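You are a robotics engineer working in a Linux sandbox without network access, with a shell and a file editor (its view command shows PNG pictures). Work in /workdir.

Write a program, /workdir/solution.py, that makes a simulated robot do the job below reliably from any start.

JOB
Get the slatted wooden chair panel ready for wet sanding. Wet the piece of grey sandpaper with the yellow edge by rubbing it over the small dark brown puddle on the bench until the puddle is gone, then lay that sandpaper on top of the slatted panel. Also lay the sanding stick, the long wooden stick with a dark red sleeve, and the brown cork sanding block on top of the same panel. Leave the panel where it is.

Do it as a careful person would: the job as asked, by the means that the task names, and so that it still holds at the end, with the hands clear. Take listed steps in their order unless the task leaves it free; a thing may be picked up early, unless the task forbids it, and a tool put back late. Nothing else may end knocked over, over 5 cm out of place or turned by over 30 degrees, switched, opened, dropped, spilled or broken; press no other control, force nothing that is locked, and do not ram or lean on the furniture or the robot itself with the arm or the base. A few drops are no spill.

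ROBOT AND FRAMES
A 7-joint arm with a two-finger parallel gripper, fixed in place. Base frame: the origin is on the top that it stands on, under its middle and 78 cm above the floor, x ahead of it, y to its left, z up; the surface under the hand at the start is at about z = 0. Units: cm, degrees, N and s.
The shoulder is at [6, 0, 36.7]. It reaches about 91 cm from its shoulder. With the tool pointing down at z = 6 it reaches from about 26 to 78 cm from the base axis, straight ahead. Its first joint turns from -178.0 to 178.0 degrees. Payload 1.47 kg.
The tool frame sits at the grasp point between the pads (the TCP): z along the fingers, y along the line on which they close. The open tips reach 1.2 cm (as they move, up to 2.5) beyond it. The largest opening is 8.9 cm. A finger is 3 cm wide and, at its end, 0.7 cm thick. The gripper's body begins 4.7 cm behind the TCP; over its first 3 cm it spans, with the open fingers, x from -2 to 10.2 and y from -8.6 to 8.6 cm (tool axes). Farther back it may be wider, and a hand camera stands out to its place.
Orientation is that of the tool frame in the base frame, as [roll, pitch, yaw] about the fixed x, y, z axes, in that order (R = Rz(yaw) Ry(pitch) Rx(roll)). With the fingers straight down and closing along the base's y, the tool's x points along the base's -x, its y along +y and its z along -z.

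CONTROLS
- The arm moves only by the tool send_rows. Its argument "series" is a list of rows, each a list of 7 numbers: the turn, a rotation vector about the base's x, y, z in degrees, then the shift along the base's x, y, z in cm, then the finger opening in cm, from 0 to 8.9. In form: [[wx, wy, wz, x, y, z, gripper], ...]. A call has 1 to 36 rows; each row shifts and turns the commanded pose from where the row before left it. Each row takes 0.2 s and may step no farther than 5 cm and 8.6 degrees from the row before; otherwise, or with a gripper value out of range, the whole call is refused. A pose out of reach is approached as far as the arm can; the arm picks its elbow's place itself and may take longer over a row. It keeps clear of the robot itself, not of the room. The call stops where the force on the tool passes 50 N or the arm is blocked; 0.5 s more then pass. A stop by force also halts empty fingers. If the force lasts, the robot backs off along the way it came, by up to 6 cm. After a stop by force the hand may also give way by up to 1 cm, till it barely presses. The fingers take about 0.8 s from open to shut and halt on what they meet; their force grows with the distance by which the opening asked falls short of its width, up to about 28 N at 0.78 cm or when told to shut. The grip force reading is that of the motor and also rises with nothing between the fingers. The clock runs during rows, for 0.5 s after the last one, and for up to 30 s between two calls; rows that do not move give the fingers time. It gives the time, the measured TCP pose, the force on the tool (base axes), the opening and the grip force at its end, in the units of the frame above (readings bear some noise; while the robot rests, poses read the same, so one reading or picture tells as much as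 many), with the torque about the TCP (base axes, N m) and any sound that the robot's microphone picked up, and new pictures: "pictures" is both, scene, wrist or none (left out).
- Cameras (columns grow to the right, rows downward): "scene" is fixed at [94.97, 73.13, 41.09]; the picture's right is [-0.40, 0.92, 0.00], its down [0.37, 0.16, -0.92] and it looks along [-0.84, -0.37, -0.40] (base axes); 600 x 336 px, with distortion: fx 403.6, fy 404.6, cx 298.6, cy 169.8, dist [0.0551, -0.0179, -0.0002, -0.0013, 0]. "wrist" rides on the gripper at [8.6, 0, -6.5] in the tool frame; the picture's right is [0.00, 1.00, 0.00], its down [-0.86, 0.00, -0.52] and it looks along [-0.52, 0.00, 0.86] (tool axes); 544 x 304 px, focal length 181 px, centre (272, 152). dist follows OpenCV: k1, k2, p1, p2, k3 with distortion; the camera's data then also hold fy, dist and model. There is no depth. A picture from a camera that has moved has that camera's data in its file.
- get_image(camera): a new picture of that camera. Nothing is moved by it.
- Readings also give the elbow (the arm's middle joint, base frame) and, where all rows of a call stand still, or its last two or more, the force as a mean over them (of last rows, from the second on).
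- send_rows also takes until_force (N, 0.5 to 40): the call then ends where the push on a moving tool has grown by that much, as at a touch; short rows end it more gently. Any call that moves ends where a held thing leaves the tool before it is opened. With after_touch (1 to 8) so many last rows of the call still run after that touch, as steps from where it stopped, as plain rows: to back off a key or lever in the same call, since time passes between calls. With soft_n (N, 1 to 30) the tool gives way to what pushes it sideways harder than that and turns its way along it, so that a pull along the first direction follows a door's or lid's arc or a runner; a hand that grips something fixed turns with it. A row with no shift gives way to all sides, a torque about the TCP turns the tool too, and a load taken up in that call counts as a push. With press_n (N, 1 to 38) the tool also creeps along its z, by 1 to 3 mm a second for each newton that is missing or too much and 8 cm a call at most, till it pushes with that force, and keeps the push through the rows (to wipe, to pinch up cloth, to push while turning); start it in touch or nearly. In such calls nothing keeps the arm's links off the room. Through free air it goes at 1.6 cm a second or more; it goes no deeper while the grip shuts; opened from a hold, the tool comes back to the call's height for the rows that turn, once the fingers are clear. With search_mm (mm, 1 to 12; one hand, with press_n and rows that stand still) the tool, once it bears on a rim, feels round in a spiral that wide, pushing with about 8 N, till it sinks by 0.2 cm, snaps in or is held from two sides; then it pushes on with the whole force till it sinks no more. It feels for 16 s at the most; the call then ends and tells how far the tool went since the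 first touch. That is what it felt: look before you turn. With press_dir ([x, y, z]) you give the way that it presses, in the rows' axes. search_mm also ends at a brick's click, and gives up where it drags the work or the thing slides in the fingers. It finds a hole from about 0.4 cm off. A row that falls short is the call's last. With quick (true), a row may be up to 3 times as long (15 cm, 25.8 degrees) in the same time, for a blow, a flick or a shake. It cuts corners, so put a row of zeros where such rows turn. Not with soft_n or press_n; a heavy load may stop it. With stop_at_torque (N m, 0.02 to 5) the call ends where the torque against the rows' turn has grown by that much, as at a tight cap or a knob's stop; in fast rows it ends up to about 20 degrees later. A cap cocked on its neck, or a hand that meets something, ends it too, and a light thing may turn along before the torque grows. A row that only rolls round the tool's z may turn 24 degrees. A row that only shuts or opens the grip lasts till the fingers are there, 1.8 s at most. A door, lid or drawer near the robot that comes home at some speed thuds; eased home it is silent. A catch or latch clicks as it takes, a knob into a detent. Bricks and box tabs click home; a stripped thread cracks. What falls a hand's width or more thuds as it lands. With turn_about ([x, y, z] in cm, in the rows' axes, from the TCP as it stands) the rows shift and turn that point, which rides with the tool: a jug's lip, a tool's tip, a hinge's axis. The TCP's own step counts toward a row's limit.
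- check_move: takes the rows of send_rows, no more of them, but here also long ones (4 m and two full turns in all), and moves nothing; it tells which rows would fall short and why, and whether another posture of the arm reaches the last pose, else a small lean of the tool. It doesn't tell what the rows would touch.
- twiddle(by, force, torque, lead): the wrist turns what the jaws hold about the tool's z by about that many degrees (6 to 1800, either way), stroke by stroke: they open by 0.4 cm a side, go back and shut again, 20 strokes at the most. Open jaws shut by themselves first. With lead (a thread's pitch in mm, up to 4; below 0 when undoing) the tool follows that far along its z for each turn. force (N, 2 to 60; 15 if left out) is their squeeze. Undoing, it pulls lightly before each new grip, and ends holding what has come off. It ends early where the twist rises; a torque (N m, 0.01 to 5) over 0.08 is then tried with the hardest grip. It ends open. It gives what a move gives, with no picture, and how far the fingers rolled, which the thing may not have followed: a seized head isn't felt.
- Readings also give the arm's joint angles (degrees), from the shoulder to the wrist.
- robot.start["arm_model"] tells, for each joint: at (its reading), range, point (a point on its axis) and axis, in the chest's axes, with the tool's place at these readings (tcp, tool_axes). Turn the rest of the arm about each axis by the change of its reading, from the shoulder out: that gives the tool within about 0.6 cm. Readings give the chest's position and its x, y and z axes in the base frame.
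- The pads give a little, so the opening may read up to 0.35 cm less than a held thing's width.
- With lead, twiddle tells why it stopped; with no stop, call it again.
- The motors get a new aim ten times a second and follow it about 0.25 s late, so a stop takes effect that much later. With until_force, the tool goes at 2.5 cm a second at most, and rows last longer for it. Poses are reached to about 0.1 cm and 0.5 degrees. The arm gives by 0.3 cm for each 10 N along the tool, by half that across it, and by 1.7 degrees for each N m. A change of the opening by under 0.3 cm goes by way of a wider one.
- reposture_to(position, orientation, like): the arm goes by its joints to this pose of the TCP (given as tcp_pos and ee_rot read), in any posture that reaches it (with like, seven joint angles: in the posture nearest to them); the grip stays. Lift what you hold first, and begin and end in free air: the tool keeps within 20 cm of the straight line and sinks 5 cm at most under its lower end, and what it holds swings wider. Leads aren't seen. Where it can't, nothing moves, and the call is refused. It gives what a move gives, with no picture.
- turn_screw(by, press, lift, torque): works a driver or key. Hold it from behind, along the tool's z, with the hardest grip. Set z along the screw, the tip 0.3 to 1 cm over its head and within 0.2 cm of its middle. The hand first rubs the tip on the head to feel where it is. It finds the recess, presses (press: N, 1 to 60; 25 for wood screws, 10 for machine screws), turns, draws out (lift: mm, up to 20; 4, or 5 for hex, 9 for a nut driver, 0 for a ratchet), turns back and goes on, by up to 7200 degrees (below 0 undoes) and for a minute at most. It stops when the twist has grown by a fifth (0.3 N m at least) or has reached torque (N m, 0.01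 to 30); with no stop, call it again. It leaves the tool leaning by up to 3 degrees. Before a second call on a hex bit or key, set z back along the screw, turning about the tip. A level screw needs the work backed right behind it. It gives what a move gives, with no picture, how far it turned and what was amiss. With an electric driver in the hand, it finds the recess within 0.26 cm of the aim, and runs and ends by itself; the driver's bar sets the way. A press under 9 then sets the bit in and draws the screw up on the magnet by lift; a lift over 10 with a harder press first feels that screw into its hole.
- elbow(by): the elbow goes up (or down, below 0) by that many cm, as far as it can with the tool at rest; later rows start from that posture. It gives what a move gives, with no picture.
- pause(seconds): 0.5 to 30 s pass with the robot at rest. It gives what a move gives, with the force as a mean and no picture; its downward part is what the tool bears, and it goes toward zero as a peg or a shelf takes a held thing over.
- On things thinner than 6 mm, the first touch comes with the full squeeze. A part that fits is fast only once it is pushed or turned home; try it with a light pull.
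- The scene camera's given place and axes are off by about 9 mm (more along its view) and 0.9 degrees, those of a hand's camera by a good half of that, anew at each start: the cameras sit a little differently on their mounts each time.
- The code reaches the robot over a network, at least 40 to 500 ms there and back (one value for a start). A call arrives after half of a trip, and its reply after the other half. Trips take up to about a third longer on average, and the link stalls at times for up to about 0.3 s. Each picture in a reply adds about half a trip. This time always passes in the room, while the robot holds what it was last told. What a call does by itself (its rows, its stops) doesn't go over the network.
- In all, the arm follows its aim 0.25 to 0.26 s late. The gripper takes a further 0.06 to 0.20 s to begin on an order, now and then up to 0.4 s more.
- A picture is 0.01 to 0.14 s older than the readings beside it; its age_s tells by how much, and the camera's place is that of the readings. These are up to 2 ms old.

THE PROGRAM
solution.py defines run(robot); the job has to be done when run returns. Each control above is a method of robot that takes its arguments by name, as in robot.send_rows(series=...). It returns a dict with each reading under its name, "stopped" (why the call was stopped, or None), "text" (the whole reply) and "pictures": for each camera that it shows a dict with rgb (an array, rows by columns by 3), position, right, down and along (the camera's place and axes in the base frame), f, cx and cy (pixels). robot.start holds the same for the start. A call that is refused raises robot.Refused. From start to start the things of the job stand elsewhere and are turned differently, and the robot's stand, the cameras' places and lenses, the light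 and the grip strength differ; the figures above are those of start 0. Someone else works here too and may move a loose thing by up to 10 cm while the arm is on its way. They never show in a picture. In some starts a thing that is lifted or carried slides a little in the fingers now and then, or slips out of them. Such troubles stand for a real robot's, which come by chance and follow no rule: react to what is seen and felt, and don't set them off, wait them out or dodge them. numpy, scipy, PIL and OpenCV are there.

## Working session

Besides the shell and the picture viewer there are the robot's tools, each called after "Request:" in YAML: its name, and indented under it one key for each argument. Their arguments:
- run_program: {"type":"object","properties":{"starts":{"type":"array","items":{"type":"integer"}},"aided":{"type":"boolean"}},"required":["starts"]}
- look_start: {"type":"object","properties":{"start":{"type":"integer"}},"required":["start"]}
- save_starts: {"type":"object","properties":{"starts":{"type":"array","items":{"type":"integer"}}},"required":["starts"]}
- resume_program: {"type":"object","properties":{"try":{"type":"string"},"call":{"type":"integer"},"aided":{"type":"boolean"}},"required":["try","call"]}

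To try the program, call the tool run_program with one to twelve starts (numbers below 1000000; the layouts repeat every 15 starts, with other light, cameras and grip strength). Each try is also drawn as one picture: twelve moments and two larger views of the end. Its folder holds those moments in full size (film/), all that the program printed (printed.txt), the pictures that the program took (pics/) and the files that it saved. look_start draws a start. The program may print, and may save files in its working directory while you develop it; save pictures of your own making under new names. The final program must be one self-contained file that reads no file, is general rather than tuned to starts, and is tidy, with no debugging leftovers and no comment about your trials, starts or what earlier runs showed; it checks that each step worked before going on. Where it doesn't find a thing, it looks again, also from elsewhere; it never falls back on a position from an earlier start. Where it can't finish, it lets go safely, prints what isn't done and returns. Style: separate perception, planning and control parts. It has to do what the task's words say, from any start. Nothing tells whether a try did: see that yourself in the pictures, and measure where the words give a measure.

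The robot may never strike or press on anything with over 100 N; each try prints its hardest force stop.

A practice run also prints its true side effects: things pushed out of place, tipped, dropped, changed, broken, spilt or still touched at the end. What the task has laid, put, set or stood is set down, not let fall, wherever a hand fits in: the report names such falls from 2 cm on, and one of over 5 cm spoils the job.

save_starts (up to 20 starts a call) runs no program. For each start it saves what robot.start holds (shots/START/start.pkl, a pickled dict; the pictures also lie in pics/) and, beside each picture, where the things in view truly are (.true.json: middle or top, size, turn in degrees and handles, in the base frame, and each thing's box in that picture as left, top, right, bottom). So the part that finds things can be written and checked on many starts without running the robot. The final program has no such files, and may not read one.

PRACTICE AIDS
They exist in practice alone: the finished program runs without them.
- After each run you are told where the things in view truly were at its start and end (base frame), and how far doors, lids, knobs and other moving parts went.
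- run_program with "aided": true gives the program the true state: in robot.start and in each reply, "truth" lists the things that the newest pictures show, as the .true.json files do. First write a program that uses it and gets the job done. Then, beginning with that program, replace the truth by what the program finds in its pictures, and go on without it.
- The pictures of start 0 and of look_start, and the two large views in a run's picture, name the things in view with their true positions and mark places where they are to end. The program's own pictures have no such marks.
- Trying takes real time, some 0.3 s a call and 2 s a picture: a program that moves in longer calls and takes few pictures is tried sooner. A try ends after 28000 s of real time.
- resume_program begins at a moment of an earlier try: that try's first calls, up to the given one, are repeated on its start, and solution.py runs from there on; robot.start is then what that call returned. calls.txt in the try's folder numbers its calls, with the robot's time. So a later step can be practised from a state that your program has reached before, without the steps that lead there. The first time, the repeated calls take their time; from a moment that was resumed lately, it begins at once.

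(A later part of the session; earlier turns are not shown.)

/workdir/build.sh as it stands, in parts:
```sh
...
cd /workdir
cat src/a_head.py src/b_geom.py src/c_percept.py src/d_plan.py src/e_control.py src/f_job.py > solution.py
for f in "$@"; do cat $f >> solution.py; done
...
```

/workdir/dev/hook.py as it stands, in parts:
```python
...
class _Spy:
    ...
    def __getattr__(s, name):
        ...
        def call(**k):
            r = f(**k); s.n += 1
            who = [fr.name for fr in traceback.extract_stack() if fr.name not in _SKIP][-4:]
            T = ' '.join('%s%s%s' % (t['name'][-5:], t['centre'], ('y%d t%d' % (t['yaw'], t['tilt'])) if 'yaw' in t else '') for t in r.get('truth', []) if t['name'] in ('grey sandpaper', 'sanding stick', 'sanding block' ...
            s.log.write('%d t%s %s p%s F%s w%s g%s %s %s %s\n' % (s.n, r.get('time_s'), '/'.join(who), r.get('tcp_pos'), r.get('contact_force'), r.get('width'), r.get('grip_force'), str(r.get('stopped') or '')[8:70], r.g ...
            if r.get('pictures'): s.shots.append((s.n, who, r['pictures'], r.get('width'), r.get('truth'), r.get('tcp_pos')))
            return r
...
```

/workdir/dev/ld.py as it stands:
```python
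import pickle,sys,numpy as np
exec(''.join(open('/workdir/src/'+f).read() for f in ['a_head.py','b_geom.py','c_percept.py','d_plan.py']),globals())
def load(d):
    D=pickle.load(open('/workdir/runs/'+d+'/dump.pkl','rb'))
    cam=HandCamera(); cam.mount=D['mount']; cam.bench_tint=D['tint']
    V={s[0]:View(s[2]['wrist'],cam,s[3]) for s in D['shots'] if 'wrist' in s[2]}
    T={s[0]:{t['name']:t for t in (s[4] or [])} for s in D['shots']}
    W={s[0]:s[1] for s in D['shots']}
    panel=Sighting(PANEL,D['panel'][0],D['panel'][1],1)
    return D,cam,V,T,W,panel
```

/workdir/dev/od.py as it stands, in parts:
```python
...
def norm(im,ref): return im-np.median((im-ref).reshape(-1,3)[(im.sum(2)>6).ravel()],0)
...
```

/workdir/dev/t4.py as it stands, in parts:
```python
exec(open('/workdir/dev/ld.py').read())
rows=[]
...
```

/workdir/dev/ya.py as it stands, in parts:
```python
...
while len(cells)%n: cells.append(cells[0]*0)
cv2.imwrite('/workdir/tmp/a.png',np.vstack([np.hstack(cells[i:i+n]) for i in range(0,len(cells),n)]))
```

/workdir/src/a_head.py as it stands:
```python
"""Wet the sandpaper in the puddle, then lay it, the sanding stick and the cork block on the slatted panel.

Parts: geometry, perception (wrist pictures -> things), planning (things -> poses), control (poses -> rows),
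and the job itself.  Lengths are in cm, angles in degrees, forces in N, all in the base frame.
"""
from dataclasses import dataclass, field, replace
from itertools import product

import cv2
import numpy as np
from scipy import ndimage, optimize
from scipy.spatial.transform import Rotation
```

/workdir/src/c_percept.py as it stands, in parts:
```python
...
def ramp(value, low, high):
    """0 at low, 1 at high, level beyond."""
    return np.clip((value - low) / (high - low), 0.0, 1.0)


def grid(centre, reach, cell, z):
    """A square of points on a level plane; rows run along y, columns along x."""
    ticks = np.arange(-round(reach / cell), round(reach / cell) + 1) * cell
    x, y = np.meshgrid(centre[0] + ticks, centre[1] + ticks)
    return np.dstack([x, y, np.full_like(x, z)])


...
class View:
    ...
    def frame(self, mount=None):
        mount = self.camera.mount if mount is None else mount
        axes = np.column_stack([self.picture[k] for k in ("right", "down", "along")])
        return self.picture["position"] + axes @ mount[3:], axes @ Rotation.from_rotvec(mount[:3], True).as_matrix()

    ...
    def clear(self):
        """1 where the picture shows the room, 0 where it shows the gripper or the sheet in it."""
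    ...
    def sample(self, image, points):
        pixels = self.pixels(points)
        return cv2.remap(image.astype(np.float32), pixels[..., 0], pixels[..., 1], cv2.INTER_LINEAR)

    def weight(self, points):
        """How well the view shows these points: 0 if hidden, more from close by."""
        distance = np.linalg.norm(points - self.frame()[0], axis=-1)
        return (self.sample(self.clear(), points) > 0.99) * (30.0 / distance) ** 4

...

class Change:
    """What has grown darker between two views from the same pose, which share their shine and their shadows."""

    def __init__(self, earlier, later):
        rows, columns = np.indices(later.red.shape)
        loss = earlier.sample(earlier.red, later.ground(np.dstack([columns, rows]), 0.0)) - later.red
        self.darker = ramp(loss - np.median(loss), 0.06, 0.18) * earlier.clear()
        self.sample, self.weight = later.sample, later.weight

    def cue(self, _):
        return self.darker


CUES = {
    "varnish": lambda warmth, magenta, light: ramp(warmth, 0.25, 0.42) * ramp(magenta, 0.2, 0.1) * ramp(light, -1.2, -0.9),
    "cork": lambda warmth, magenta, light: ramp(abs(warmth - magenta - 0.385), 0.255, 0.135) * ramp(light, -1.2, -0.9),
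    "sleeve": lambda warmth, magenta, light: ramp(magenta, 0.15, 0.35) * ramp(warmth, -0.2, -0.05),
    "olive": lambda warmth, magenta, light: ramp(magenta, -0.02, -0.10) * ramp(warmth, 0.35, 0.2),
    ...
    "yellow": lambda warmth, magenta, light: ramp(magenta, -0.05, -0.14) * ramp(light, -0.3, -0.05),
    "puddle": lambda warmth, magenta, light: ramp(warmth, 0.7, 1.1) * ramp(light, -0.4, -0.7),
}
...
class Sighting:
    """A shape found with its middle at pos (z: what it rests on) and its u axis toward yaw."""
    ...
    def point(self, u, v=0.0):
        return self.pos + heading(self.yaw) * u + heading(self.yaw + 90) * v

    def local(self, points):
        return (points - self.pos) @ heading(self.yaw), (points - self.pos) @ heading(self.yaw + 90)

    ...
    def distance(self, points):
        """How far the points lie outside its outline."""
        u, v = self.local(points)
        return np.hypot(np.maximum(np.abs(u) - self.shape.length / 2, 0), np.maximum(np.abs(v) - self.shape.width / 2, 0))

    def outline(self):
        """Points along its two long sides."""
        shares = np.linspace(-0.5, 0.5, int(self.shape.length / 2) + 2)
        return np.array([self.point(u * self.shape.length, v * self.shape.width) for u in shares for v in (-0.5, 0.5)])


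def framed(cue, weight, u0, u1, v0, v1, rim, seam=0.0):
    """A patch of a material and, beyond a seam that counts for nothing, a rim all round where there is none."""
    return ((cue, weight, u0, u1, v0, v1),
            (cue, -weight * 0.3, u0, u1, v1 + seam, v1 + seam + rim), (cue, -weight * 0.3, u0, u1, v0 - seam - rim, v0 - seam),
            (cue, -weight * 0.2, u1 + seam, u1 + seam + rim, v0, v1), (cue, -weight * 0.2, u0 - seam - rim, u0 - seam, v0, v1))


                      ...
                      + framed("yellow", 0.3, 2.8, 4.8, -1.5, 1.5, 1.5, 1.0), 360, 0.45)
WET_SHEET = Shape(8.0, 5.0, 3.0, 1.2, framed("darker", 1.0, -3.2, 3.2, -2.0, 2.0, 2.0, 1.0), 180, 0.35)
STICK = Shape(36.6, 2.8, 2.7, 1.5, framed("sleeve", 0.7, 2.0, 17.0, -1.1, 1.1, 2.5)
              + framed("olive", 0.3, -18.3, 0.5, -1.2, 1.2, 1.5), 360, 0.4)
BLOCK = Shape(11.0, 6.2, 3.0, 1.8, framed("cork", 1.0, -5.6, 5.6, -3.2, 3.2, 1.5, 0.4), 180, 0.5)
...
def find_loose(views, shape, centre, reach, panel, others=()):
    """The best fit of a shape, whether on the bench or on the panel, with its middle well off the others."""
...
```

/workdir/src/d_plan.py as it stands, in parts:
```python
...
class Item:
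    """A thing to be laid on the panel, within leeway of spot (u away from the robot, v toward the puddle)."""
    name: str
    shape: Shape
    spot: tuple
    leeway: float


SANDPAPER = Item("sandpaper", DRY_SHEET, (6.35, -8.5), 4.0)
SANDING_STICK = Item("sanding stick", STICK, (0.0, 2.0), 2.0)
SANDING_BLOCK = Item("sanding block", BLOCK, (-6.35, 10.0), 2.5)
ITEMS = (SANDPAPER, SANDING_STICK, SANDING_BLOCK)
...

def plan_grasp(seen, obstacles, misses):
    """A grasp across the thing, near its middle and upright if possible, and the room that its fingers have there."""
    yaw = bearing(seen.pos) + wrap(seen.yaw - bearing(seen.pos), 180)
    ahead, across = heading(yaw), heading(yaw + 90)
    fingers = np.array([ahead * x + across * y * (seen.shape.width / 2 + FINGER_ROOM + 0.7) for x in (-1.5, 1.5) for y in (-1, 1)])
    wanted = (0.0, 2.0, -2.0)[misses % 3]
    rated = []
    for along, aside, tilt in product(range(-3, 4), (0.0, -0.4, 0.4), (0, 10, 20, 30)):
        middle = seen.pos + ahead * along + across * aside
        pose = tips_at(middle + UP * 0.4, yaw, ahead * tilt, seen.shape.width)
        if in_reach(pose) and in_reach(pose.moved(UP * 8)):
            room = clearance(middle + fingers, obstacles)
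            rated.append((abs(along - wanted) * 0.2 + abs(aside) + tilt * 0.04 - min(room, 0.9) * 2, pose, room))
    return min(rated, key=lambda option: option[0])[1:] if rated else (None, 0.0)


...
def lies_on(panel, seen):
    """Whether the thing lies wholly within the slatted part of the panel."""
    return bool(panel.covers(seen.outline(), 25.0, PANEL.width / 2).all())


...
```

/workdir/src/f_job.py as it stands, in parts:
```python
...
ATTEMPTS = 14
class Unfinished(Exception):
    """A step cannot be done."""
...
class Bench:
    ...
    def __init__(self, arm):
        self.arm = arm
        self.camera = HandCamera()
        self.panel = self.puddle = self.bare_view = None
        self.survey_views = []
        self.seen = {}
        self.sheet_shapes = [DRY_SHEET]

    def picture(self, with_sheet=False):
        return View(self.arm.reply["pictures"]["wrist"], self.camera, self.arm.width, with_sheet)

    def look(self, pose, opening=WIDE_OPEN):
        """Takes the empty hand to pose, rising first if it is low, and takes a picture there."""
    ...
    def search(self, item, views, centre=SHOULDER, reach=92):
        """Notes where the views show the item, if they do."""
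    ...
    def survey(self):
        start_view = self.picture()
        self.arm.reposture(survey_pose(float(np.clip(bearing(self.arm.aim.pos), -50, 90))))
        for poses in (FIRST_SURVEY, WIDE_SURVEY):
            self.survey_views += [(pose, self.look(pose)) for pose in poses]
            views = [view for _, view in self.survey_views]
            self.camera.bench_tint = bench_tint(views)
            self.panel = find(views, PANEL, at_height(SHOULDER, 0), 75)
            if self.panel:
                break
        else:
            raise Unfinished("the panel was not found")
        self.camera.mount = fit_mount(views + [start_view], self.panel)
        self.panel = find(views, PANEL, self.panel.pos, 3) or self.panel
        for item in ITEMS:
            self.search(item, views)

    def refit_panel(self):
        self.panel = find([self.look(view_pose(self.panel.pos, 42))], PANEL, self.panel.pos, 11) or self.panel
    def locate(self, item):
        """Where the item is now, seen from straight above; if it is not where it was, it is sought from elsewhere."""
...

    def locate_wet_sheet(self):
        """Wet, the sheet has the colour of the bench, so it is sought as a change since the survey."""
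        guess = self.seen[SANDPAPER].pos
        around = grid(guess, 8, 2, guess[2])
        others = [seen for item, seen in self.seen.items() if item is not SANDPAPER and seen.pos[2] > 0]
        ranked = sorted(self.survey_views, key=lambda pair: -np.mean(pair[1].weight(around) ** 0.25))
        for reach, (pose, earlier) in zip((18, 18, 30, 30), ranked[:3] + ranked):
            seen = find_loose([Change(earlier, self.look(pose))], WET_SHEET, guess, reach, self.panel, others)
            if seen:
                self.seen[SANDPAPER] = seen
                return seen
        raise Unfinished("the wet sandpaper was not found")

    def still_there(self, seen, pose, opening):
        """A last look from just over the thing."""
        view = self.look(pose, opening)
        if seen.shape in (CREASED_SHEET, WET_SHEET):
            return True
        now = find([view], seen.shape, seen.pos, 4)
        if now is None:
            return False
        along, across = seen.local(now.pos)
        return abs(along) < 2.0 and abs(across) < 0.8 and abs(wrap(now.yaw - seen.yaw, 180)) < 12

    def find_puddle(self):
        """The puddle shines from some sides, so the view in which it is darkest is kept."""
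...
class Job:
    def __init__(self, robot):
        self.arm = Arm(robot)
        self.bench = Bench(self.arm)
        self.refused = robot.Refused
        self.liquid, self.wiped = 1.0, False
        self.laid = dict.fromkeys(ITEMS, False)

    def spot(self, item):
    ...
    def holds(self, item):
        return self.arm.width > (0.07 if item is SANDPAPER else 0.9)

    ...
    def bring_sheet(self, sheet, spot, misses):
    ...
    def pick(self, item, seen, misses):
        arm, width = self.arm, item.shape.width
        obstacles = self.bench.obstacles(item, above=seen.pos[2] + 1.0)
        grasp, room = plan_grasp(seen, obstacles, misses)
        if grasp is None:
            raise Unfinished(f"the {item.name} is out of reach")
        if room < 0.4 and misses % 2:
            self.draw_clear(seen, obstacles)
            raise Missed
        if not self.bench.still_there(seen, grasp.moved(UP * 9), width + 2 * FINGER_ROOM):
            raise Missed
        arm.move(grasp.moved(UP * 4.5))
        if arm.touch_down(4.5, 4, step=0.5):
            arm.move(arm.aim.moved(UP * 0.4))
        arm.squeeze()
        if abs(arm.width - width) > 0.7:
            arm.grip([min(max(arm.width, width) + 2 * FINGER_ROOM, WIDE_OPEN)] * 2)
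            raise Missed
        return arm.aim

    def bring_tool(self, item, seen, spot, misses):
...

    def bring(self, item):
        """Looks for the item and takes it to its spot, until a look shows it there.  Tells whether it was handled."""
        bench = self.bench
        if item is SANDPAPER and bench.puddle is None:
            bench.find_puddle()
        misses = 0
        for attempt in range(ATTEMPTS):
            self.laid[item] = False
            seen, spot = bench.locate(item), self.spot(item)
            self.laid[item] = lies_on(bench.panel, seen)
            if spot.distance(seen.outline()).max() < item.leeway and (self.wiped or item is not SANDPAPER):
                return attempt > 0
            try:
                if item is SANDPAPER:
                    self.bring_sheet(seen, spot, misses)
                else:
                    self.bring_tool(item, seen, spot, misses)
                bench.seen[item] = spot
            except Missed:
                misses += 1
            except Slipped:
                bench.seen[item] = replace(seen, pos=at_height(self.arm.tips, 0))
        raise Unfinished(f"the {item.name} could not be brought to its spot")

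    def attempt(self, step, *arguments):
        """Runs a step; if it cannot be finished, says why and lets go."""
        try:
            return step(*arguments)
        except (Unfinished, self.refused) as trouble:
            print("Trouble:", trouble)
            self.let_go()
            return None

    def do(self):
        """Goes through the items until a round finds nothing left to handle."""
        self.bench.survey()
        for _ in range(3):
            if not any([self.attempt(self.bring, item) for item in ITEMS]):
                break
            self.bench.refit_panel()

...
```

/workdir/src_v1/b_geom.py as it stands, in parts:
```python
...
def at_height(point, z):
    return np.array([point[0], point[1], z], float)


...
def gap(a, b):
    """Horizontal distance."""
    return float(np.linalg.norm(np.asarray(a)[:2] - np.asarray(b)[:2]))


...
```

View /workdir/runs/026_start1/film.png

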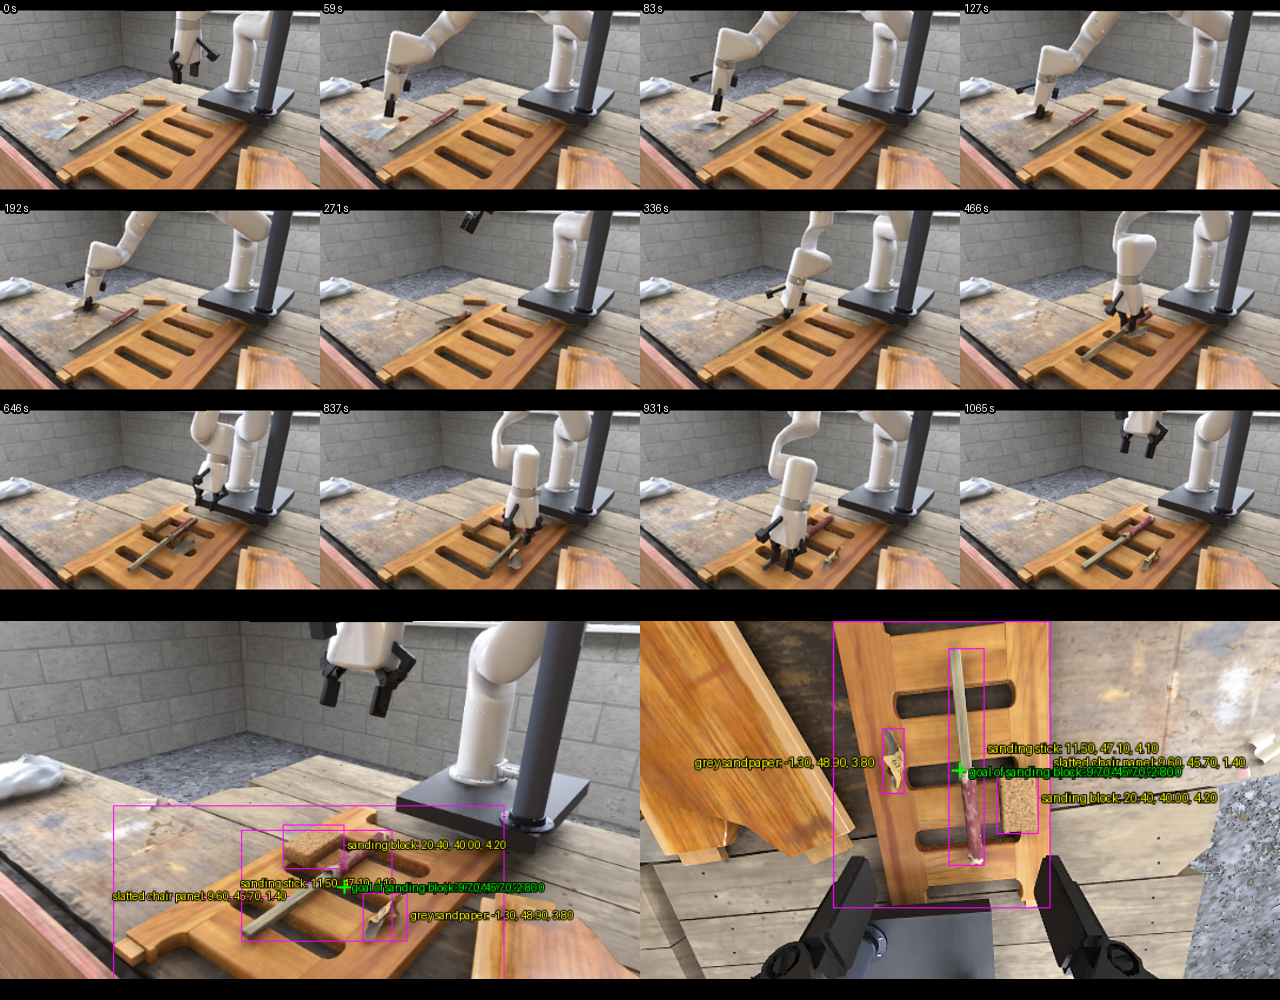

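```bash
cd /workdir; cat > dev/t5.py <<'E'
exec(open('/workdir/dev/ld.py').read())
ims=[]
for a in sys.argv[1:]:
    d,ks=a.split(':'); D,cam,V,T,W,panel=load(d)
    S=[V[k] for k in sorted(V) if 'survey' in W[k]]
    for k in map(int,ks.split(',')):
        v=V[k]; e=min(S,key=lambda s:np.linalg.norm(s.picture['position']-v.picture['position']))
        ch=Change(e,v); c=np.array(T[k]['grey sandpaper']['centre']); pts=grid(c,22,0.2,c[2])
        f=lambda w,im:w.sample(im,pts)[::-1].clip(0,255).astype(np.uint8)
        m=cv2.cvtColor(f(v,ch.darker*255*v.clear()),cv2.COLOR_GRAY2BGR); cv2.putText(m,'%s %d'%(d[4:],k),(3,12),0,0.4,(0,0,255))
        ims.append(np.hstack([f(e,e.picture['rgb'])[...,::-1],f(v,v.picture['rgb'])[...,::-1],m]))
if len(ims)%2: ims.append(ims[0]*0)
cv2.imwrite('/workdir/tmp/a.png',np.vstack([np.hstack(ims[i:i+2]) for i in range(0,len(ims),2)]))
E
python3 dev/t5.py 026_start1:92,106,254,302,397,480 026_start5:88,102,177 026_start13:88; sed -n '/^92 /,/^103 /p' runs/026_start1/log.txt | cut -c1-200;  sed -n '/^129 /,/^156 /p' runs/026_start5/log.txt | cut -c1-200
```

```text
92 t247.7 locate/locate_wet_sheet/look/grip p[30.13, 34.3, 38.2] F[0.6, 0.4, -0.2] w8.85 g0.0   paper[42.8, 43.7, 1.2] stick[36.2, 50.7, 1.4]y-80 t0 block[39.0, 19.6, 1.5]y-146 t0
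   # find_loose L8 [42.  44.6  0. ] y21 s0.79
   # plan_pinch pose[41.5 44.1  2.7] y51 l17
93 t250.3 pinch_sheet/g/still_there/look p[39.22, 40.73, 10.03] F[0.4, 0.4, 0.2] w4.49 g0.0   
94 t251.1 g/still_there/look/grip p[39.2, 40.7, 10.03] F[0.0, 0.0, -1.1] w4.49 g0.0   paper[42.8, 43.7, 1.2] stick[36.2, 50.7, 1.4]y-80 t0 block[39.0, 19.6, 1.5]y-146 t0
   # still_there True
95 t252.2 bring/g/bring_sheet/pinch_sheet p[41.55, 43.77, 6.48] F[-0.4, 0.3, -0.3] w4.49 g0.0   
96 t255.7 g/bring_sheet/pinch_sheet/touch_down p[41.59, 44.07, 2.82] F[-0.1, 0.0, 0.1] w4.49 g0.4 in row 14: the force on the tool changed by as much as was ask  
97 t258.7 g/bring_sheet/pinch_sheet/grip p[41.91, 43.99, 2.89] F[2.5, -0.6, 6.1] w0.52 g1.3   
98 t260.1 bring_sheet/pinch_sheet/squeeze/grip p[41.87, 43.99, 2.87] F[1.2, -1.7, 6.3] w0.17 g26.4   
99 t261.3 bring_sheet/pinch_sheet/squeeze/grip p[41.88, 44.0, 2.86] F[1.2, -2.1, 7.7] w0.17 g25.1   
100 t262.6 bring/g/bring_sheet/pinch_sheet p[40.43, 42.83, 5.43] F[1.0, 0.8, 0.1] w0.17 g26.3   
   # highest_under 2.7
101 t264.2 bring/g/bring_sheet/_drop p[28.81, 45.59, 8.73] F[-0.3, -0.1, -0.5] w0.17 g25.6   
102 t266.2 g/bring_sheet/_drop/grip p[28.81, 45.59, 8.76] F[-0.6, -0.4, -0.1] w2.95 g0.0   
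103 t267.8 g/bring_sheet/_drop/grip p[28.82, 45.59, 8.76] F[-0.9, -0.9, -0.4] w0.0 g20.6   
129 t286.9 locate/locate_wet_sheet/look/grip p[6.02, 41.71, 37.95] F[0.1, -0.2, -0.2] w8.88 g0.1   paper[12.2, 50.5, 4.1] stick[47.1, 53.6, 1.4]y102 t59 block[52.9, 24.0, 1.5]y154 t0
   # find_loose L8 [11.6 51.2  2.7] y102 s0.78
130 t290.1 bring/locate/look p[43.13, 47.82, 17.83] F[-0.1, -1.1, -1.4] w8.88 g0.1   
131 t290.8 bring/locate/look/grip p[43.13, 47.81, 17.86] F[-0.3, 0.4, 0.5] w8.88 g0.1   paper[12.2, 50.5, 4.1] stick[47.1, 53.6, 1.4]y102 t59 block[52.9, 24.0, 1.5]y154 t0
   # find_loose L37 [46.8 54.2  0. ] y104 s0.48
   # plan_grasp pose[46.8 54.2  2.9] y104 l0 6.449
132 t295.0 pick/g/still_there/look p[46.7, 54.25, 11.68] F[0.0, 0.2, -0.5] w4.61 g0.0   
133 t295.7 g/still_there/look/grip p[46.72, 54.24, 11.71] F[-0.3, 0.4, 0.0] w4.61 g0.1   paper[12.2, 50.5, 4.1] stick[47.1, 53.6, 1.4]y102 t59 block[52.9, 24.0, 1.5]y154 t0
   # still_there True
134 t297.5 bring/g/bring_tool/pick p[46.75, 54.29, 7.13] F[0.0, 0.4, 0.0] w4.61 g0.1   
135 t299.9 g/bring_tool/pick/touch_down p[46.78, 54.11, 2.73] F[0.1, 0.4, -0.2] w4.62 g0.0   
136 t301.4 bring_tool/pick/squeeze/grip p[46.75, 54.11, 2.72] F[0.4, -0.1, 0.5] w2.79 g27.6   
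137 t302.6 bring_tool/pick/squeeze/grip p[46.75, 54.11, 2.72] F[-1.1, 0.9, 0.4] w2.79 g28.1   
   # highest_under 2.7
138 t303.7 bring/g/bring_tool/carry p[46.69, 54.08, 7.11] F[0.1, 0.5, 0.2] w2.34 g1.5   
139 t304.8 bring/g/bring_tool/carry p[43.7, 53.4, 7.23] F[-1.2, 0.8, -1.4] w0.02 g22.6 in row 3: the held thing left the tool; the commanded pose is   
140 t306.0 carry/confirm_hold/squeeze/grip p[43.82, 53.35, 7.21] F[-0.6, -0.2, -0.2] w0.02 g23.2   
   # bring_tool raised Slipped()
141 t306.9 bring/locate/look p[43.75, 53.27, 13.01] F[0.0, 0.8, 0.1] w0.02 g22.8   
142 t309.1 bring/locate/look p[39.25, 46.78, 17.92] F[1.0, -0.6, -0.3] w8.86 g0.0   
143 t309.8 bring/locate/look/grip p[39.23, 46.77, 17.9] F[-0.6, -0.9, 0.1] w8.86 g0.1   paper[12.2, 50.5, 4.1] stick[48.0, 53.2, 1.4]y104 t29 block[52.9, 24.0, 1.5]y154 t0
   # find_loose L37 [47.7 53.8  0. ] y104 s0.83
   # plan_grasp pose[47.7 53.8  2.9] y104 l0 7.325
144 t314.0 pick/g/still_there/look p[47.71, 53.69, 11.79] F[-0.3, 0.5, -0.5] w4.59 g0.1   
145 t314.8 g/still_there/look/grip p[47.71, 53.69, 11.82] F[-0.6, 0.0, 0.0] w4.59 g0.1   paper[12.2, 50.5, 4.1] stick[48.0, 53.2, 1.4]y104 t29 block[52.9, 24.0, 1.5]y154 t0
   # still_there True
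146 t316.8 bring/g/bring_tool/pick p[47.67, 53.7, 7.27] F[-0.2, -0.7, -0.3] w4.59 g0.1   
147 t319.1 g/bring_tool/pick/touch_down p[47.73, 53.72, 2.76] F[-0.1, 0.3, 0.2] w4.59 g0.0   
148 t320.7 bring_tool/pick/squeeze/grip p[47.73, 53.71, 2.77] F[0.8, 0.2, 0.8] w2.82 g27.8   
149 t321.9 bring_tool/pick/squeeze/grip p[47.72, 53.71, 2.77] F[0.6, 0.4, 0.7] w2.82 g27.9   
   # highest_under 2.7
150 t323.2 bring/g/bring_tool/carry p[47.76, 53.59, 7.09] F[-0.2, 0.1, -1.3] w2.82 g27.7   
151 t326.1 bring/g/bring_tool/carry p[22.16, 45.66, 7.13] F[-0.8, 0.7, -0.9] w2.82 g27.7   
152 t328.1 bring/g/bring_tool/touch_down p[22.23, 45.79, 5.54] F[0.4, -0.3, 0.9] w2.82 g28.1 in row 8: the force on the tool changed by as much as was aske  
153 t329.7 bring/g/bring_tool/grip p[22.23, 45.77, 5.53] F[0.2, 0.2, 0.9] w4.35 g0.1   
154 t331.0 bring/g/bring_tool p[22.23, 45.8, 10.64] F[0.8, 0.0, 0.0] w4.35 g0.1   
155 t331.9 bring/locate/look p[22.27, 45.85, 13.1] F[-0.9, -0.6, -0.4] w4.35 g0.1   
156 t333.5 bring/locate/look p[20.48, 41.18, 21.32] F[-0.7, 1.0, -0.6] w8.87 g0.1   
```

View /workdir/tmp/a.png

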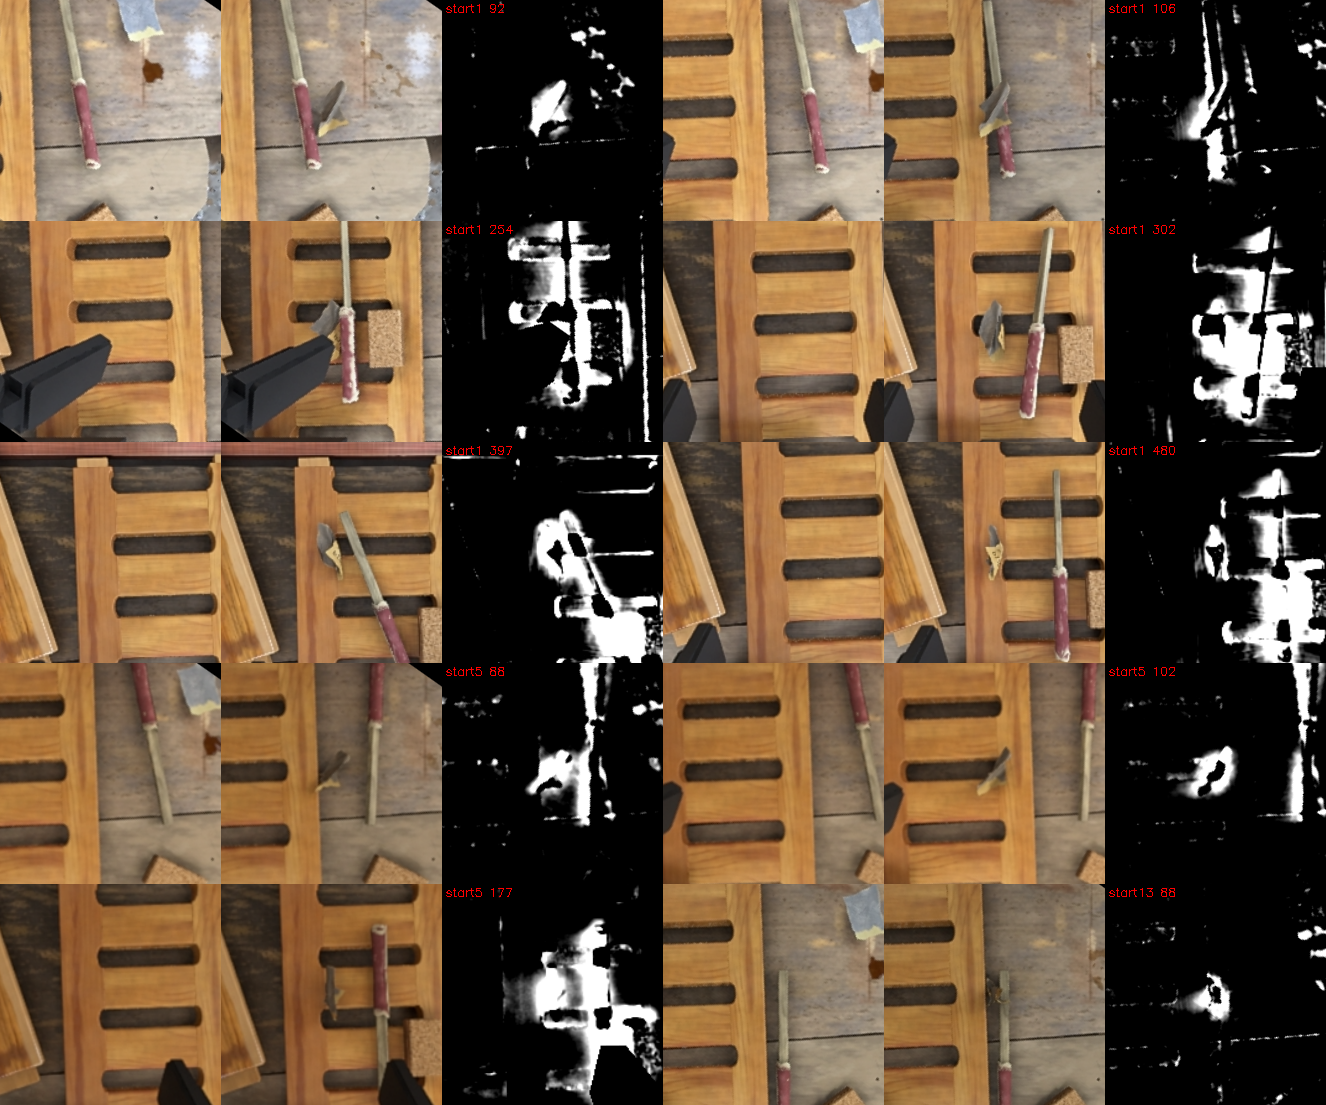

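```bash
cd /workdir; python3 - <<'E'
p='src/c_percept.py'; s=open(p).read()
old=s[s.index('class Change:'):s.index('CUES = {')]
new='''class Change:
    """Where a grey sheet has turned up between two views from the same pose, which share their shine and shadows."""

    def __init__(self, earlier, later):
        rows, columns = np.indices(later.red.shape)
        ground = later.ground(np.dstack([columns, rows]), 0.0)
        red, varnish, dark = (earlier.sample(image, ground) for image in (earlier.red, earlier.cue("varnish"), earlier.cue("dark")))
        darker = red - later.red - np.median(red - later.red)
        new = np.select([varnish > 0.5, dark > 0.5], [later.cue("grey"), ramp(darker, -0.25, -0.45)], ramp(darker, 0.08, 0.2))
        self.sheet = new * (1 - later.cue("sleeve")) * (1 - later.cue("olive"))
        self.sample, self.weight = later.sample, later.weight

    def cue(self, _):
        return self.sheet


'''
s=s.replace(old,new)
s=s.replace('''    "puddle": lambda''','''    "grey": lambda warmth, magenta, light: ramp(warmth - magenta, 0.45, 0.3) * ramp(light, -1.2, -0.9),
    "dark": lambda warmth, magenta, light: ramp(light, -0.7, -0.9) * ramp(warmth, 0.6, 0.4) * ramp(magenta, 0.3, 0.15),
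    "puddle": lambda''')
s=s.replace('framed("darker", 1.0, -3.2, 3.2, -2.0, 2.0, 2.0, 1.0), 180, 0.35)','framed("sheet", 1.0, -3.2, 3.2, -1.7, 1.7, 2.0, 1.5), 180, 0.3)')
open(p,'w').write(s)
E
sed -i 's/ch.darker/ch.sheet/' dev/t5.py
cat > dev/t6.py <<'E'
exec(open('/workdir/dev/ld.py').read())
for d in sys.argv[1:]:
    D,cam,V,T,W,panel=load(d)
    S=[V[k] for k in sorted(V) if 'survey' in W[k]]; out=[]; last=None
    for k in sorted(V):
        if 'locate_wet_sheet' not in W[k] or 'grey sandpaper' not in T[k]: continue
        v=V[k]; e=min(S,key=lambda s:np.linalg.norm(s.picture['position']-v.picture['position']))
        c=np.array(T[k]['grey sandpaper']['centre'])
        if last is not None and gap(c,last)<0.5 and k-lk<20: lk=k; continue
        last=c; lk=k
        oth=[Sighting(sh,np.array(T[k][n]['centre']),T[k][n]['yaw'],1) for sh,n in ((STICK,'sanding stick'),(BLOCK,'sanding block')) if n in T[k] and T[k][n]['centre'][2]>3]
        s=find_loose([Change(e,v)],WET_SHEET,c+[-3,1,0],10,panel,oth)
        out.append('%d:'%k+('%.2f(%+.1f %+.1f z%.0f)'%(s.score,*(s.pos-c)[:2],s.pos[2]) if s else 'NONE'))
    print(d,*out)
E
python3 dev/t6.py 026_start1 026_start5 026_start8 026_start13;python3 dev/t5.py 026_start1:92,106,254,302,397,480 026_start5:88,102,177 026_start13:88
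```

```text
026_start1 78:0.88(-0.6 +1.0 z0) 92:0.85(-0.5 +1.2 z0) 106:0.59(-0.1 -9.9 z0) 172:0.65(+1.0 -7.6 z0) 254:0.39(-0.3 +3.3 z3) 302:0.77(-0.9 +1.5 z3) 397:0.68(-1.4 +2.3 z3) 413:0.71(-1.4 +2.5 z3) 450:0.70(-1.8 +2.1 z3) 465:0.39(+1.0 +4.5 z3) 480:NONE
026_start5 62:0.88(+1.2 +1.4 z0) 75:0.84(+1.0 +1.5 z0) 88:0.75(+2.1 +1.4 z0) 102:0.60(+0.3 +1.3 z3) 129:0.49(+0.2 +0.0 z3) 177:0.48(+0.2 +0.4 z3)
026_start8 71:0.76(+1.0 +0.8 z0) 84:0.82(+0.0 +1.5 z0) 98:0.76(-1.1 +0.4 z0) 112:0.52(+1.1 +1.6 z3) 128:0.73(+0.9 +2.4 z3) 164:0.75(+0.9 +2.4 z3)
026_start13 62:0.87(+2.0 +1.6 z0) 75:0.73(-0.1 +1.0 z0) 88:0.38(+0.2 -0.7 z0) 102:0.73(-0.1 +0.6 z3) 113:0.68(+0.0 +0.7 z3) 129:0.52(-0.7 -1.4 z3) 165:0.52(-0.7 -1.1 z3)
```

View /workdir/tmp/a.png

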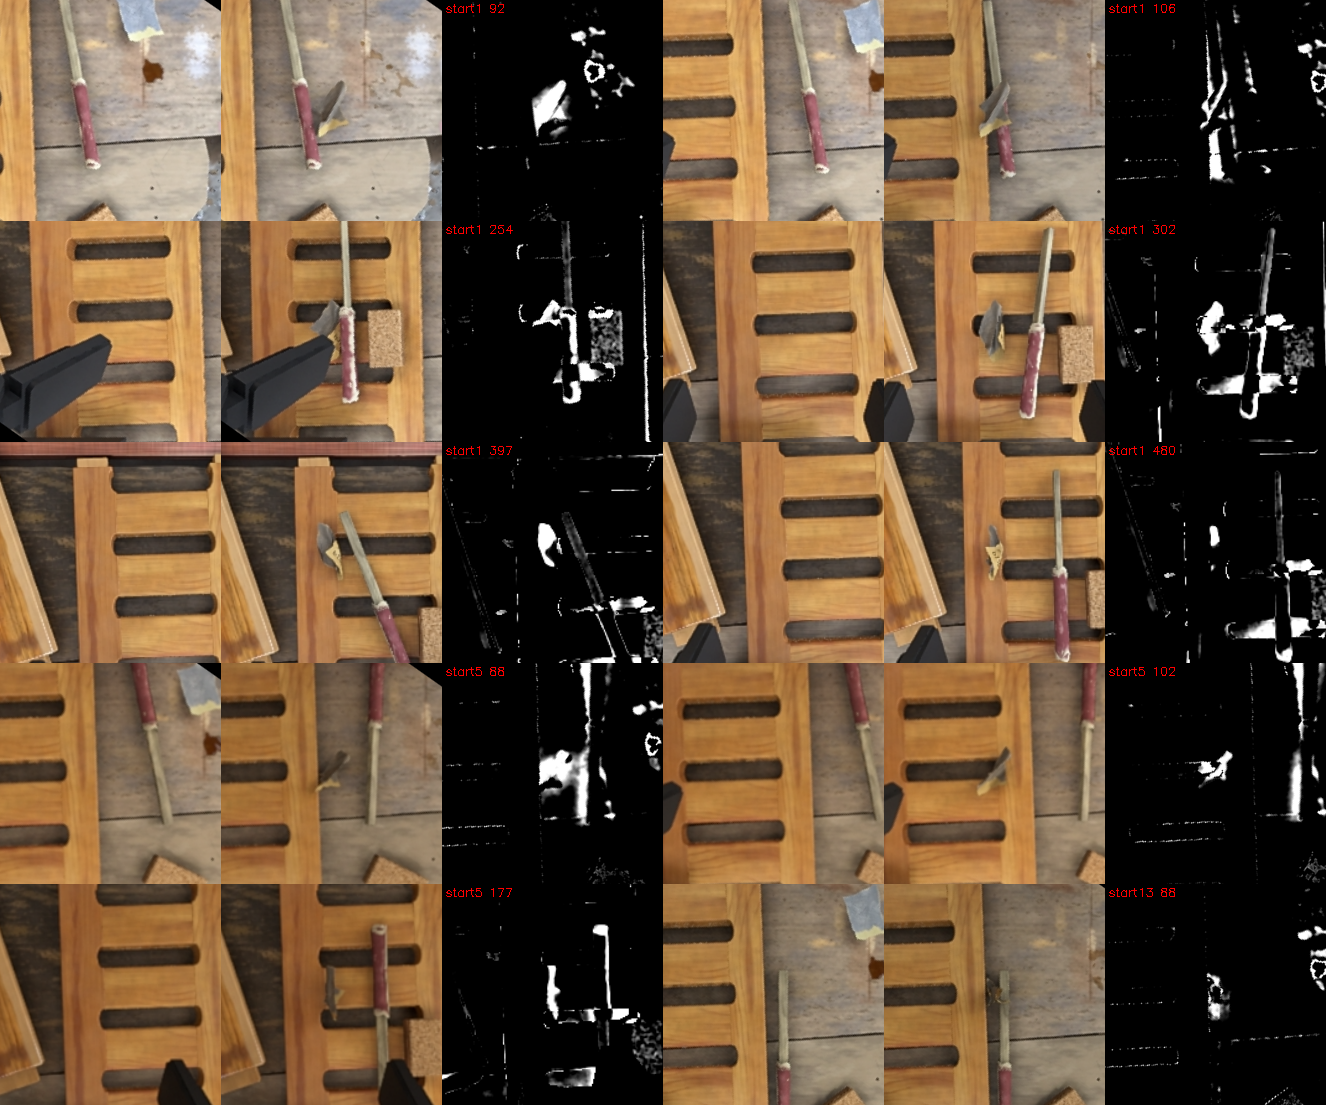

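```bash
cd /workdir; cat > dev/t7.py <<'E'
exec(open('/workdir/dev/ld.py').read())
ims=[]
for a in sys.argv[1:]:
    d,ks=a.split(':'); D,cam,V,T,W,panel=load(d)
    for k in map(int,ks.split(',')):
        v=V[k]; m=(np.dstack([v.cue('olive'),v.cue('olive'),v.cue('sleeve')])*255).astype(np.uint8)
        ims.append(np.hstack([v.picture['rgb'][...,::-1],m]))
cv2.imwrite('/workdir/tmp/a.png',np.vstack(ims))
E
python3 dev/t7.py 026_start5:131,133,143
```

```text
(no output)
```

View /workdir/tmp/a.png

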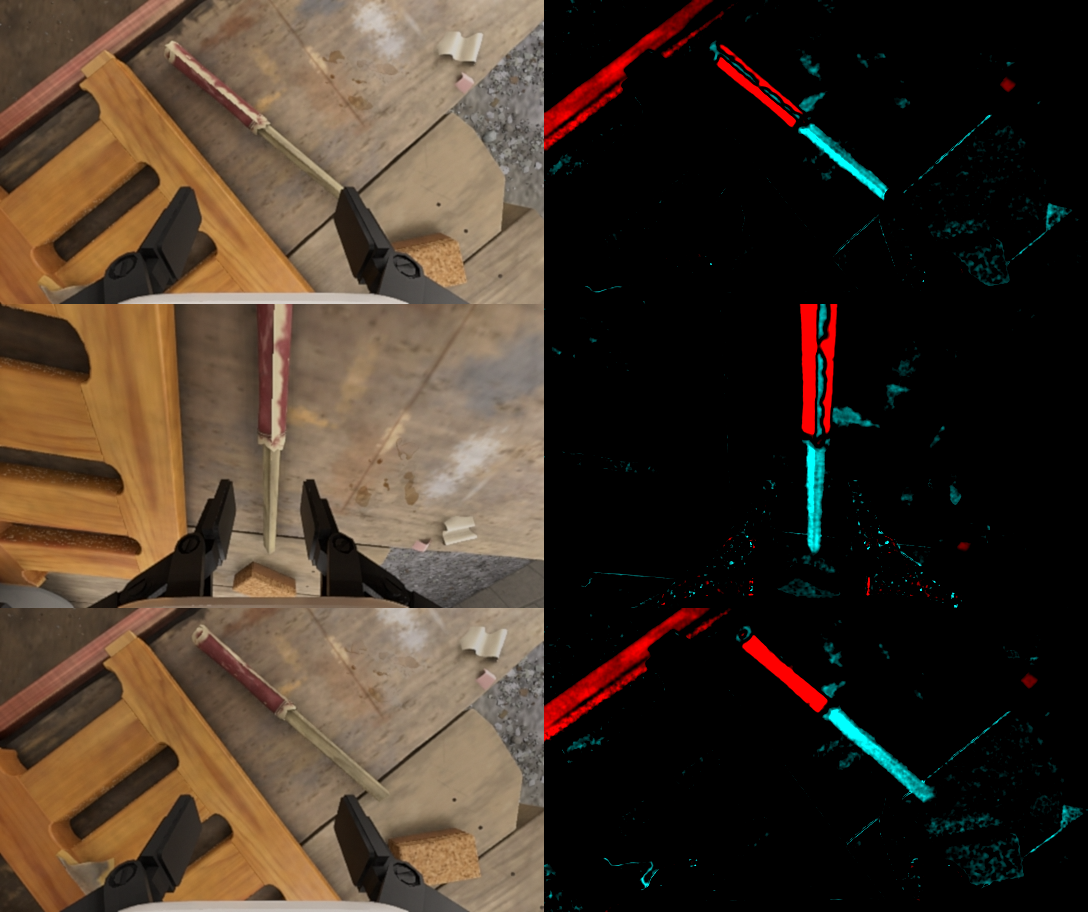

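```bash
cd /workdir; python3 - <<'E'
p='src/c_percept.py'; s=open(p).read()
old=s[s.index('class Change:'):s.index('CUES = {')]
new='''class Change:
    """Where the wet sheet has turned up between two views from the same pose, which share their shine and shadows."""

    def __init__(self, earlier, later, panel):
        rows, columns = np.indices(later.red.shape)
        ground = later.ground(np.dstack([columns, rows]), 0.0)

        def before(image):
            return earlier.sample(image, ground)

        darker = before(earlier.red) - later.red
        darker -= np.median(darker)
        yellower = before(earlier.tint[..., 1]) - later.tint[..., 1]
        grounds = [before(earlier.cue("varnish")) > 0.5, before(earlier.cue("dark")) > 0.5, panel.distance(ground) > 0]
        signs = [later.cue("grey"), ramp(darker, -0.25, -0.45), ramp(darker, 0.08, 0.2)]
        self.sheet = np.maximum(np.select(grounds, signs) * (1 - later.cue("sleeve")) * (1 - later.cue("olive")),
                                ramp(yellower, 0.12, 0.2) * (before(earlier.tint[..., 1]) < 0.05) * grounds[2] * ~grounds[0])
        self.sample, self.weight = later.sample, later.weight

    def cue(self, _):
        return self.sheet


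'''
s=s.replace(old,new)
s=s.replace('framed("sleeve", 0.7, 2.0, 17.0, -1.1, 1.1, 2.5)','framed("sleeve", 0.7, 2.0, 17.0, -1.35, 1.35, 2.5, 0.3)')
open(p,'w').write(s)

p='src/d_plan.py'; s=open(p).read()
s=s.replace('''    leeway: float

''','''    leeway: float
    hold: float = 0.0

''')
s=s.replace('''    """A thing to be laid on the panel, within leeway of spot (u away from the robot, v toward the puddle)."""''','''    """A thing to be gripped at hold along its own axis, and laid within leeway of spot on the panel.

    A spot is (u, v), with u away from the robot and v toward the side where the work begins.
    """''')
s=s.replace('STICK, (0.0, 2.0), 2.0)','STICK, (0.0, 2.0), 2.2, 2.0)')
s=s.replace('def plan_grasp(seen, obstacles, misses):','def plan_grasp(item, seen, obstacles, misses):')
s=s.replace('near its middle and upright','near its hold and upright')
s=s.replace('wanted = (0.0, 2.0, -2.0)[misses % 3]','wanted = (0.0, 1.0, -1.0)[misses % 3]')
s=s.replace('middle = seen.pos + ahead * along + across * aside','middle = seen.point(item.hold + along, aside)')
open(p,'w').write(s)

p='src/f_job.py'; s=open(p).read()
s=s.replace('plan_grasp(seen, obstacles, misses)','plan_grasp(item, seen, obstacles, misses)')
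s=s.replace('if abs(arm.width - width) > 0.7:','if not self.holds(item) or arm.width > width + 0.7:')
old=s[s.index('    def locate_wet_sheet('):s.index('    def still_there(')]
new='''    def moved_since_survey(self, view):
        """The stick and the block, if the view shows them elsewhere than the survey did."""
        moved = []
        for item, then in self.surveyed.items():
            if item is not SANDPAPER:
                now = self.search(item, [view], self.seen[item].pos, 10) or self.seen[item]
                moved += [now] if then.distance(now.outline()).max() > 1.5 else []
        return moved

    def locate_wet_sheet(self):
        """Wet, the sheet has the colour of the bench, so it is sought as a change since the survey."""
        guess = self.seen[SANDPAPER].pos
        around = grid(guess, 8, 2, guess[2])
        ranked = sorted(self.survey_views, key=lambda pair: -np.mean(pair[1].weight(around) ** 0.25))
        for reach, (pose, earlier) in zip((9, 9, 20, 20, 35), ranked[:2] + ranked):
            view = self.look(pose)
            change = Change(earlier, view, self.panel)
            seen = find_loose([change], WET_SHEET, guess, reach, self.panel, self.moved_since_survey(view))
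            if seen:
                self.seen[SANDPAPER] = seen
                return seen
        raise Unfinished("the wet sandpaper was not found")

'''
s=s.replace(old,new)
s=s.replace('''        for item in ITEMS:
            self.search(item, views)
''','''        for item in ITEMS:
            self.search(item, views)
        self.surveyed = dict(self.seen)
''')
s=s.replace('''        self.seen = {}
''','''        self.seen, self.surveyed = {}, {}
''')
old=s[s.index('    def bring(self, item):'):s.index('    def attempt(')]
new='''    def is_settled(self, item, seen, spot):
        """At its own spot an item is out of the others' way; after two tries for that, anywhere on the panel will do."""
        if item is SANDPAPER and not self.wiped:
            return False
        return spot.distance(seen.outline()).max() < item.leeway or (self.laid[item] and self.set_downs[item] >= 2)

    def bring(self, item):
        """Looks for the item and takes it to its spot, until a look shows it there.  Tells whether it was handled."""
        bench = self.bench
        if item is SANDPAPER and bench.puddle is None:
            bench.find_puddle()
        misses = 0
        for attempt in range(ATTEMPTS):
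            self.laid[item] = False
            seen, spot = bench.locate(item), self.spot(item)
            self.laid[item] = lies_on(bench.panel, seen)
            if self.is_settled(item, seen, spot) or (self.laid[item] and misses >= 2):
                return attempt > 0
            try:
                if item is SANDPAPER:
                    self.bring_sheet(seen, spot, misses)
                else:
                    self.bring_tool(item, seen, spot, misses)
                bench.seen[item] = spot
                self.set_downs[item] += 1
            except Missed:
                misses += 1
            except Slipped:
                bench.seen[item], misses = replace(seen, pos=at_height(self.arm.tips, 0)), 0
        raise Unfinished(f"the {item.name} could not be brought to its spot")

'''
s=s.replace(old,new)
s=s.replace('''        self.laid = dict.fromkeys(ITEMS, False)
''','''        self.laid, self.set_downs = dict.fromkeys(ITEMS, False), dict.fromkeys(ITEMS, 0)
''')
open(p,'w').write(s)
E
sed -i 's/Change(e,v)/Change(e,v,panel)/' dev/t5.py dev/t6.py
python3 dev/t6.py 026_start1 026_start5 026_start8 026_start13
cat > dev/t8.py <<'E'
exec(open('/workdir/dev/ld.py').read())
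for d in sys.argv[1:]:
    D,cam,V,T,W,panel=load(d); out=[]
    for k in sorted(V):
        if 'sanding stick' in T[k] and 'locate' in W[k] and 'locate_wet_sheet' not in W[k]:
            t=T[k]['sanding stick']; c=np.array(t['centre'])
            if V[k].weight(c[None,None])[0,0]<0.5: continue
            s=find_loose([V[k]],STICK,c,10,panel)
            out.append('%d:'%k+('%.2f(%+.1f %+.1f t%d)'%(s.score,*s.local(c),t['tilt']) if s else 'NONE'))
    print(d,*out)
E
python3 dev/t8.py 026_start5 026_start13 025_start4 025_start8;  ./build.sh dev/hook.py
```

```text
026_start1 78:0.81(-0.4 +0.8 z0) 92:0.81(-0.6 -0.2 z0) 106:0.58(-0.1 -9.9 z0) 172:0.70(+0.9 -5.0 z0) 254:0.42(-0.3 +3.5 z3) 302:0.79(-0.9 +1.5 z3) 397:0.68(-1.4 +2.3 z3) 413:0.72(-1.5 +2.5 z3) 450:0.70(-1.8 +2.1 z3) 465:0.38(+1.6 +2.5 z3) 480:NONE
026_start5 62:0.83(+0.7 +0.6 z0) 75:0.81(+1.0 +1.4 z0) 88:0.73(+0.5 +1.2 z0) 102:0.46(+1.1 +1.5 z3) 129:0.49(+0.2 +0.0 z3) 177:0.50(+0.2 -0.5 z3)
026_start8 71:0.75(-2.2 +1.5 z0) 84:0.82(-1.1 +0.5 z0) 98:0.82(-0.5 -0.4 z0) 112:0.54(+1.1 +1.5 z3) 128:0.73(+0.9 +2.5 z3) 164:0.75(+0.9 +2.4 z3)
026_start13 62:0.82(+1.5 +0.9 z0) 75:0.72(-0.1 +1.0 z0) 88:0.40(+0.2 -0.7 z0) 102:0.71(-0.4 +0.5 z3) 113:0.65(-0.3 -0.4 z3) 129:0.52(-0.8 -1.3 z3) 165:0.52(-0.7 -1.1 z3)
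026_start5 13:0.72(-0.5 -0.2 t0) 19:0.73(-0.5 -0.2 t0) 33:0.74(-0.7 -0.2 t0) 131:0.54(-0.8 +0.0 t59) 143:0.77(-0.6 -0.2 t29) 157:0.66(-0.3 +0.0 t29) 173:0.62(-0.5 +0.0 t29) 179:0.66(-0.3 +0.0 t29) 181:0.61(-0.5 +0.0 t29)
026_start13 131:0.78(-0.7 -0.1 t0) 145:0.84(-0.9 -0.1 t0) 161:0.89(-0.7 -0.1 t0) 167:0.85(-0.9 -0.1 t0) 169:0.89(-0.8 -0.1 t0)
025_start4 13:0.68(-0.8 -0.0 t0) 19:0.68(-0.7 -0.0 t0) 62:0.82(-0.3 +0.1 t0) 75:0.80(-1.0 -0.0 t180) 89:0.70(-1.2 +0.0 t180) 107:0.79(-0.7 -0.1 t180) 109:0.74(-0.1 +0.0 t180) 123:0.83(-1.3 -0.1 t180) 139:0.86(-1.0 -0.1 t180)
025_start8 13:0.75(-0.3 -0.1 t0) 19:0.76(-0.4 -0.1 t0) 48:0.68(-0.9 -0.0 t0) 61:0.57(-0.6 -0.0 t0) 75:0.50(-0.5 +0.1 t0) 89:0.65(-0.5 +0.1 t0) 91:0.77(-0.5 +0.1 t0) 105:0.80(-0.4 +0.1 t29) 121:0.50(-0.3 +0.1 t29)
```

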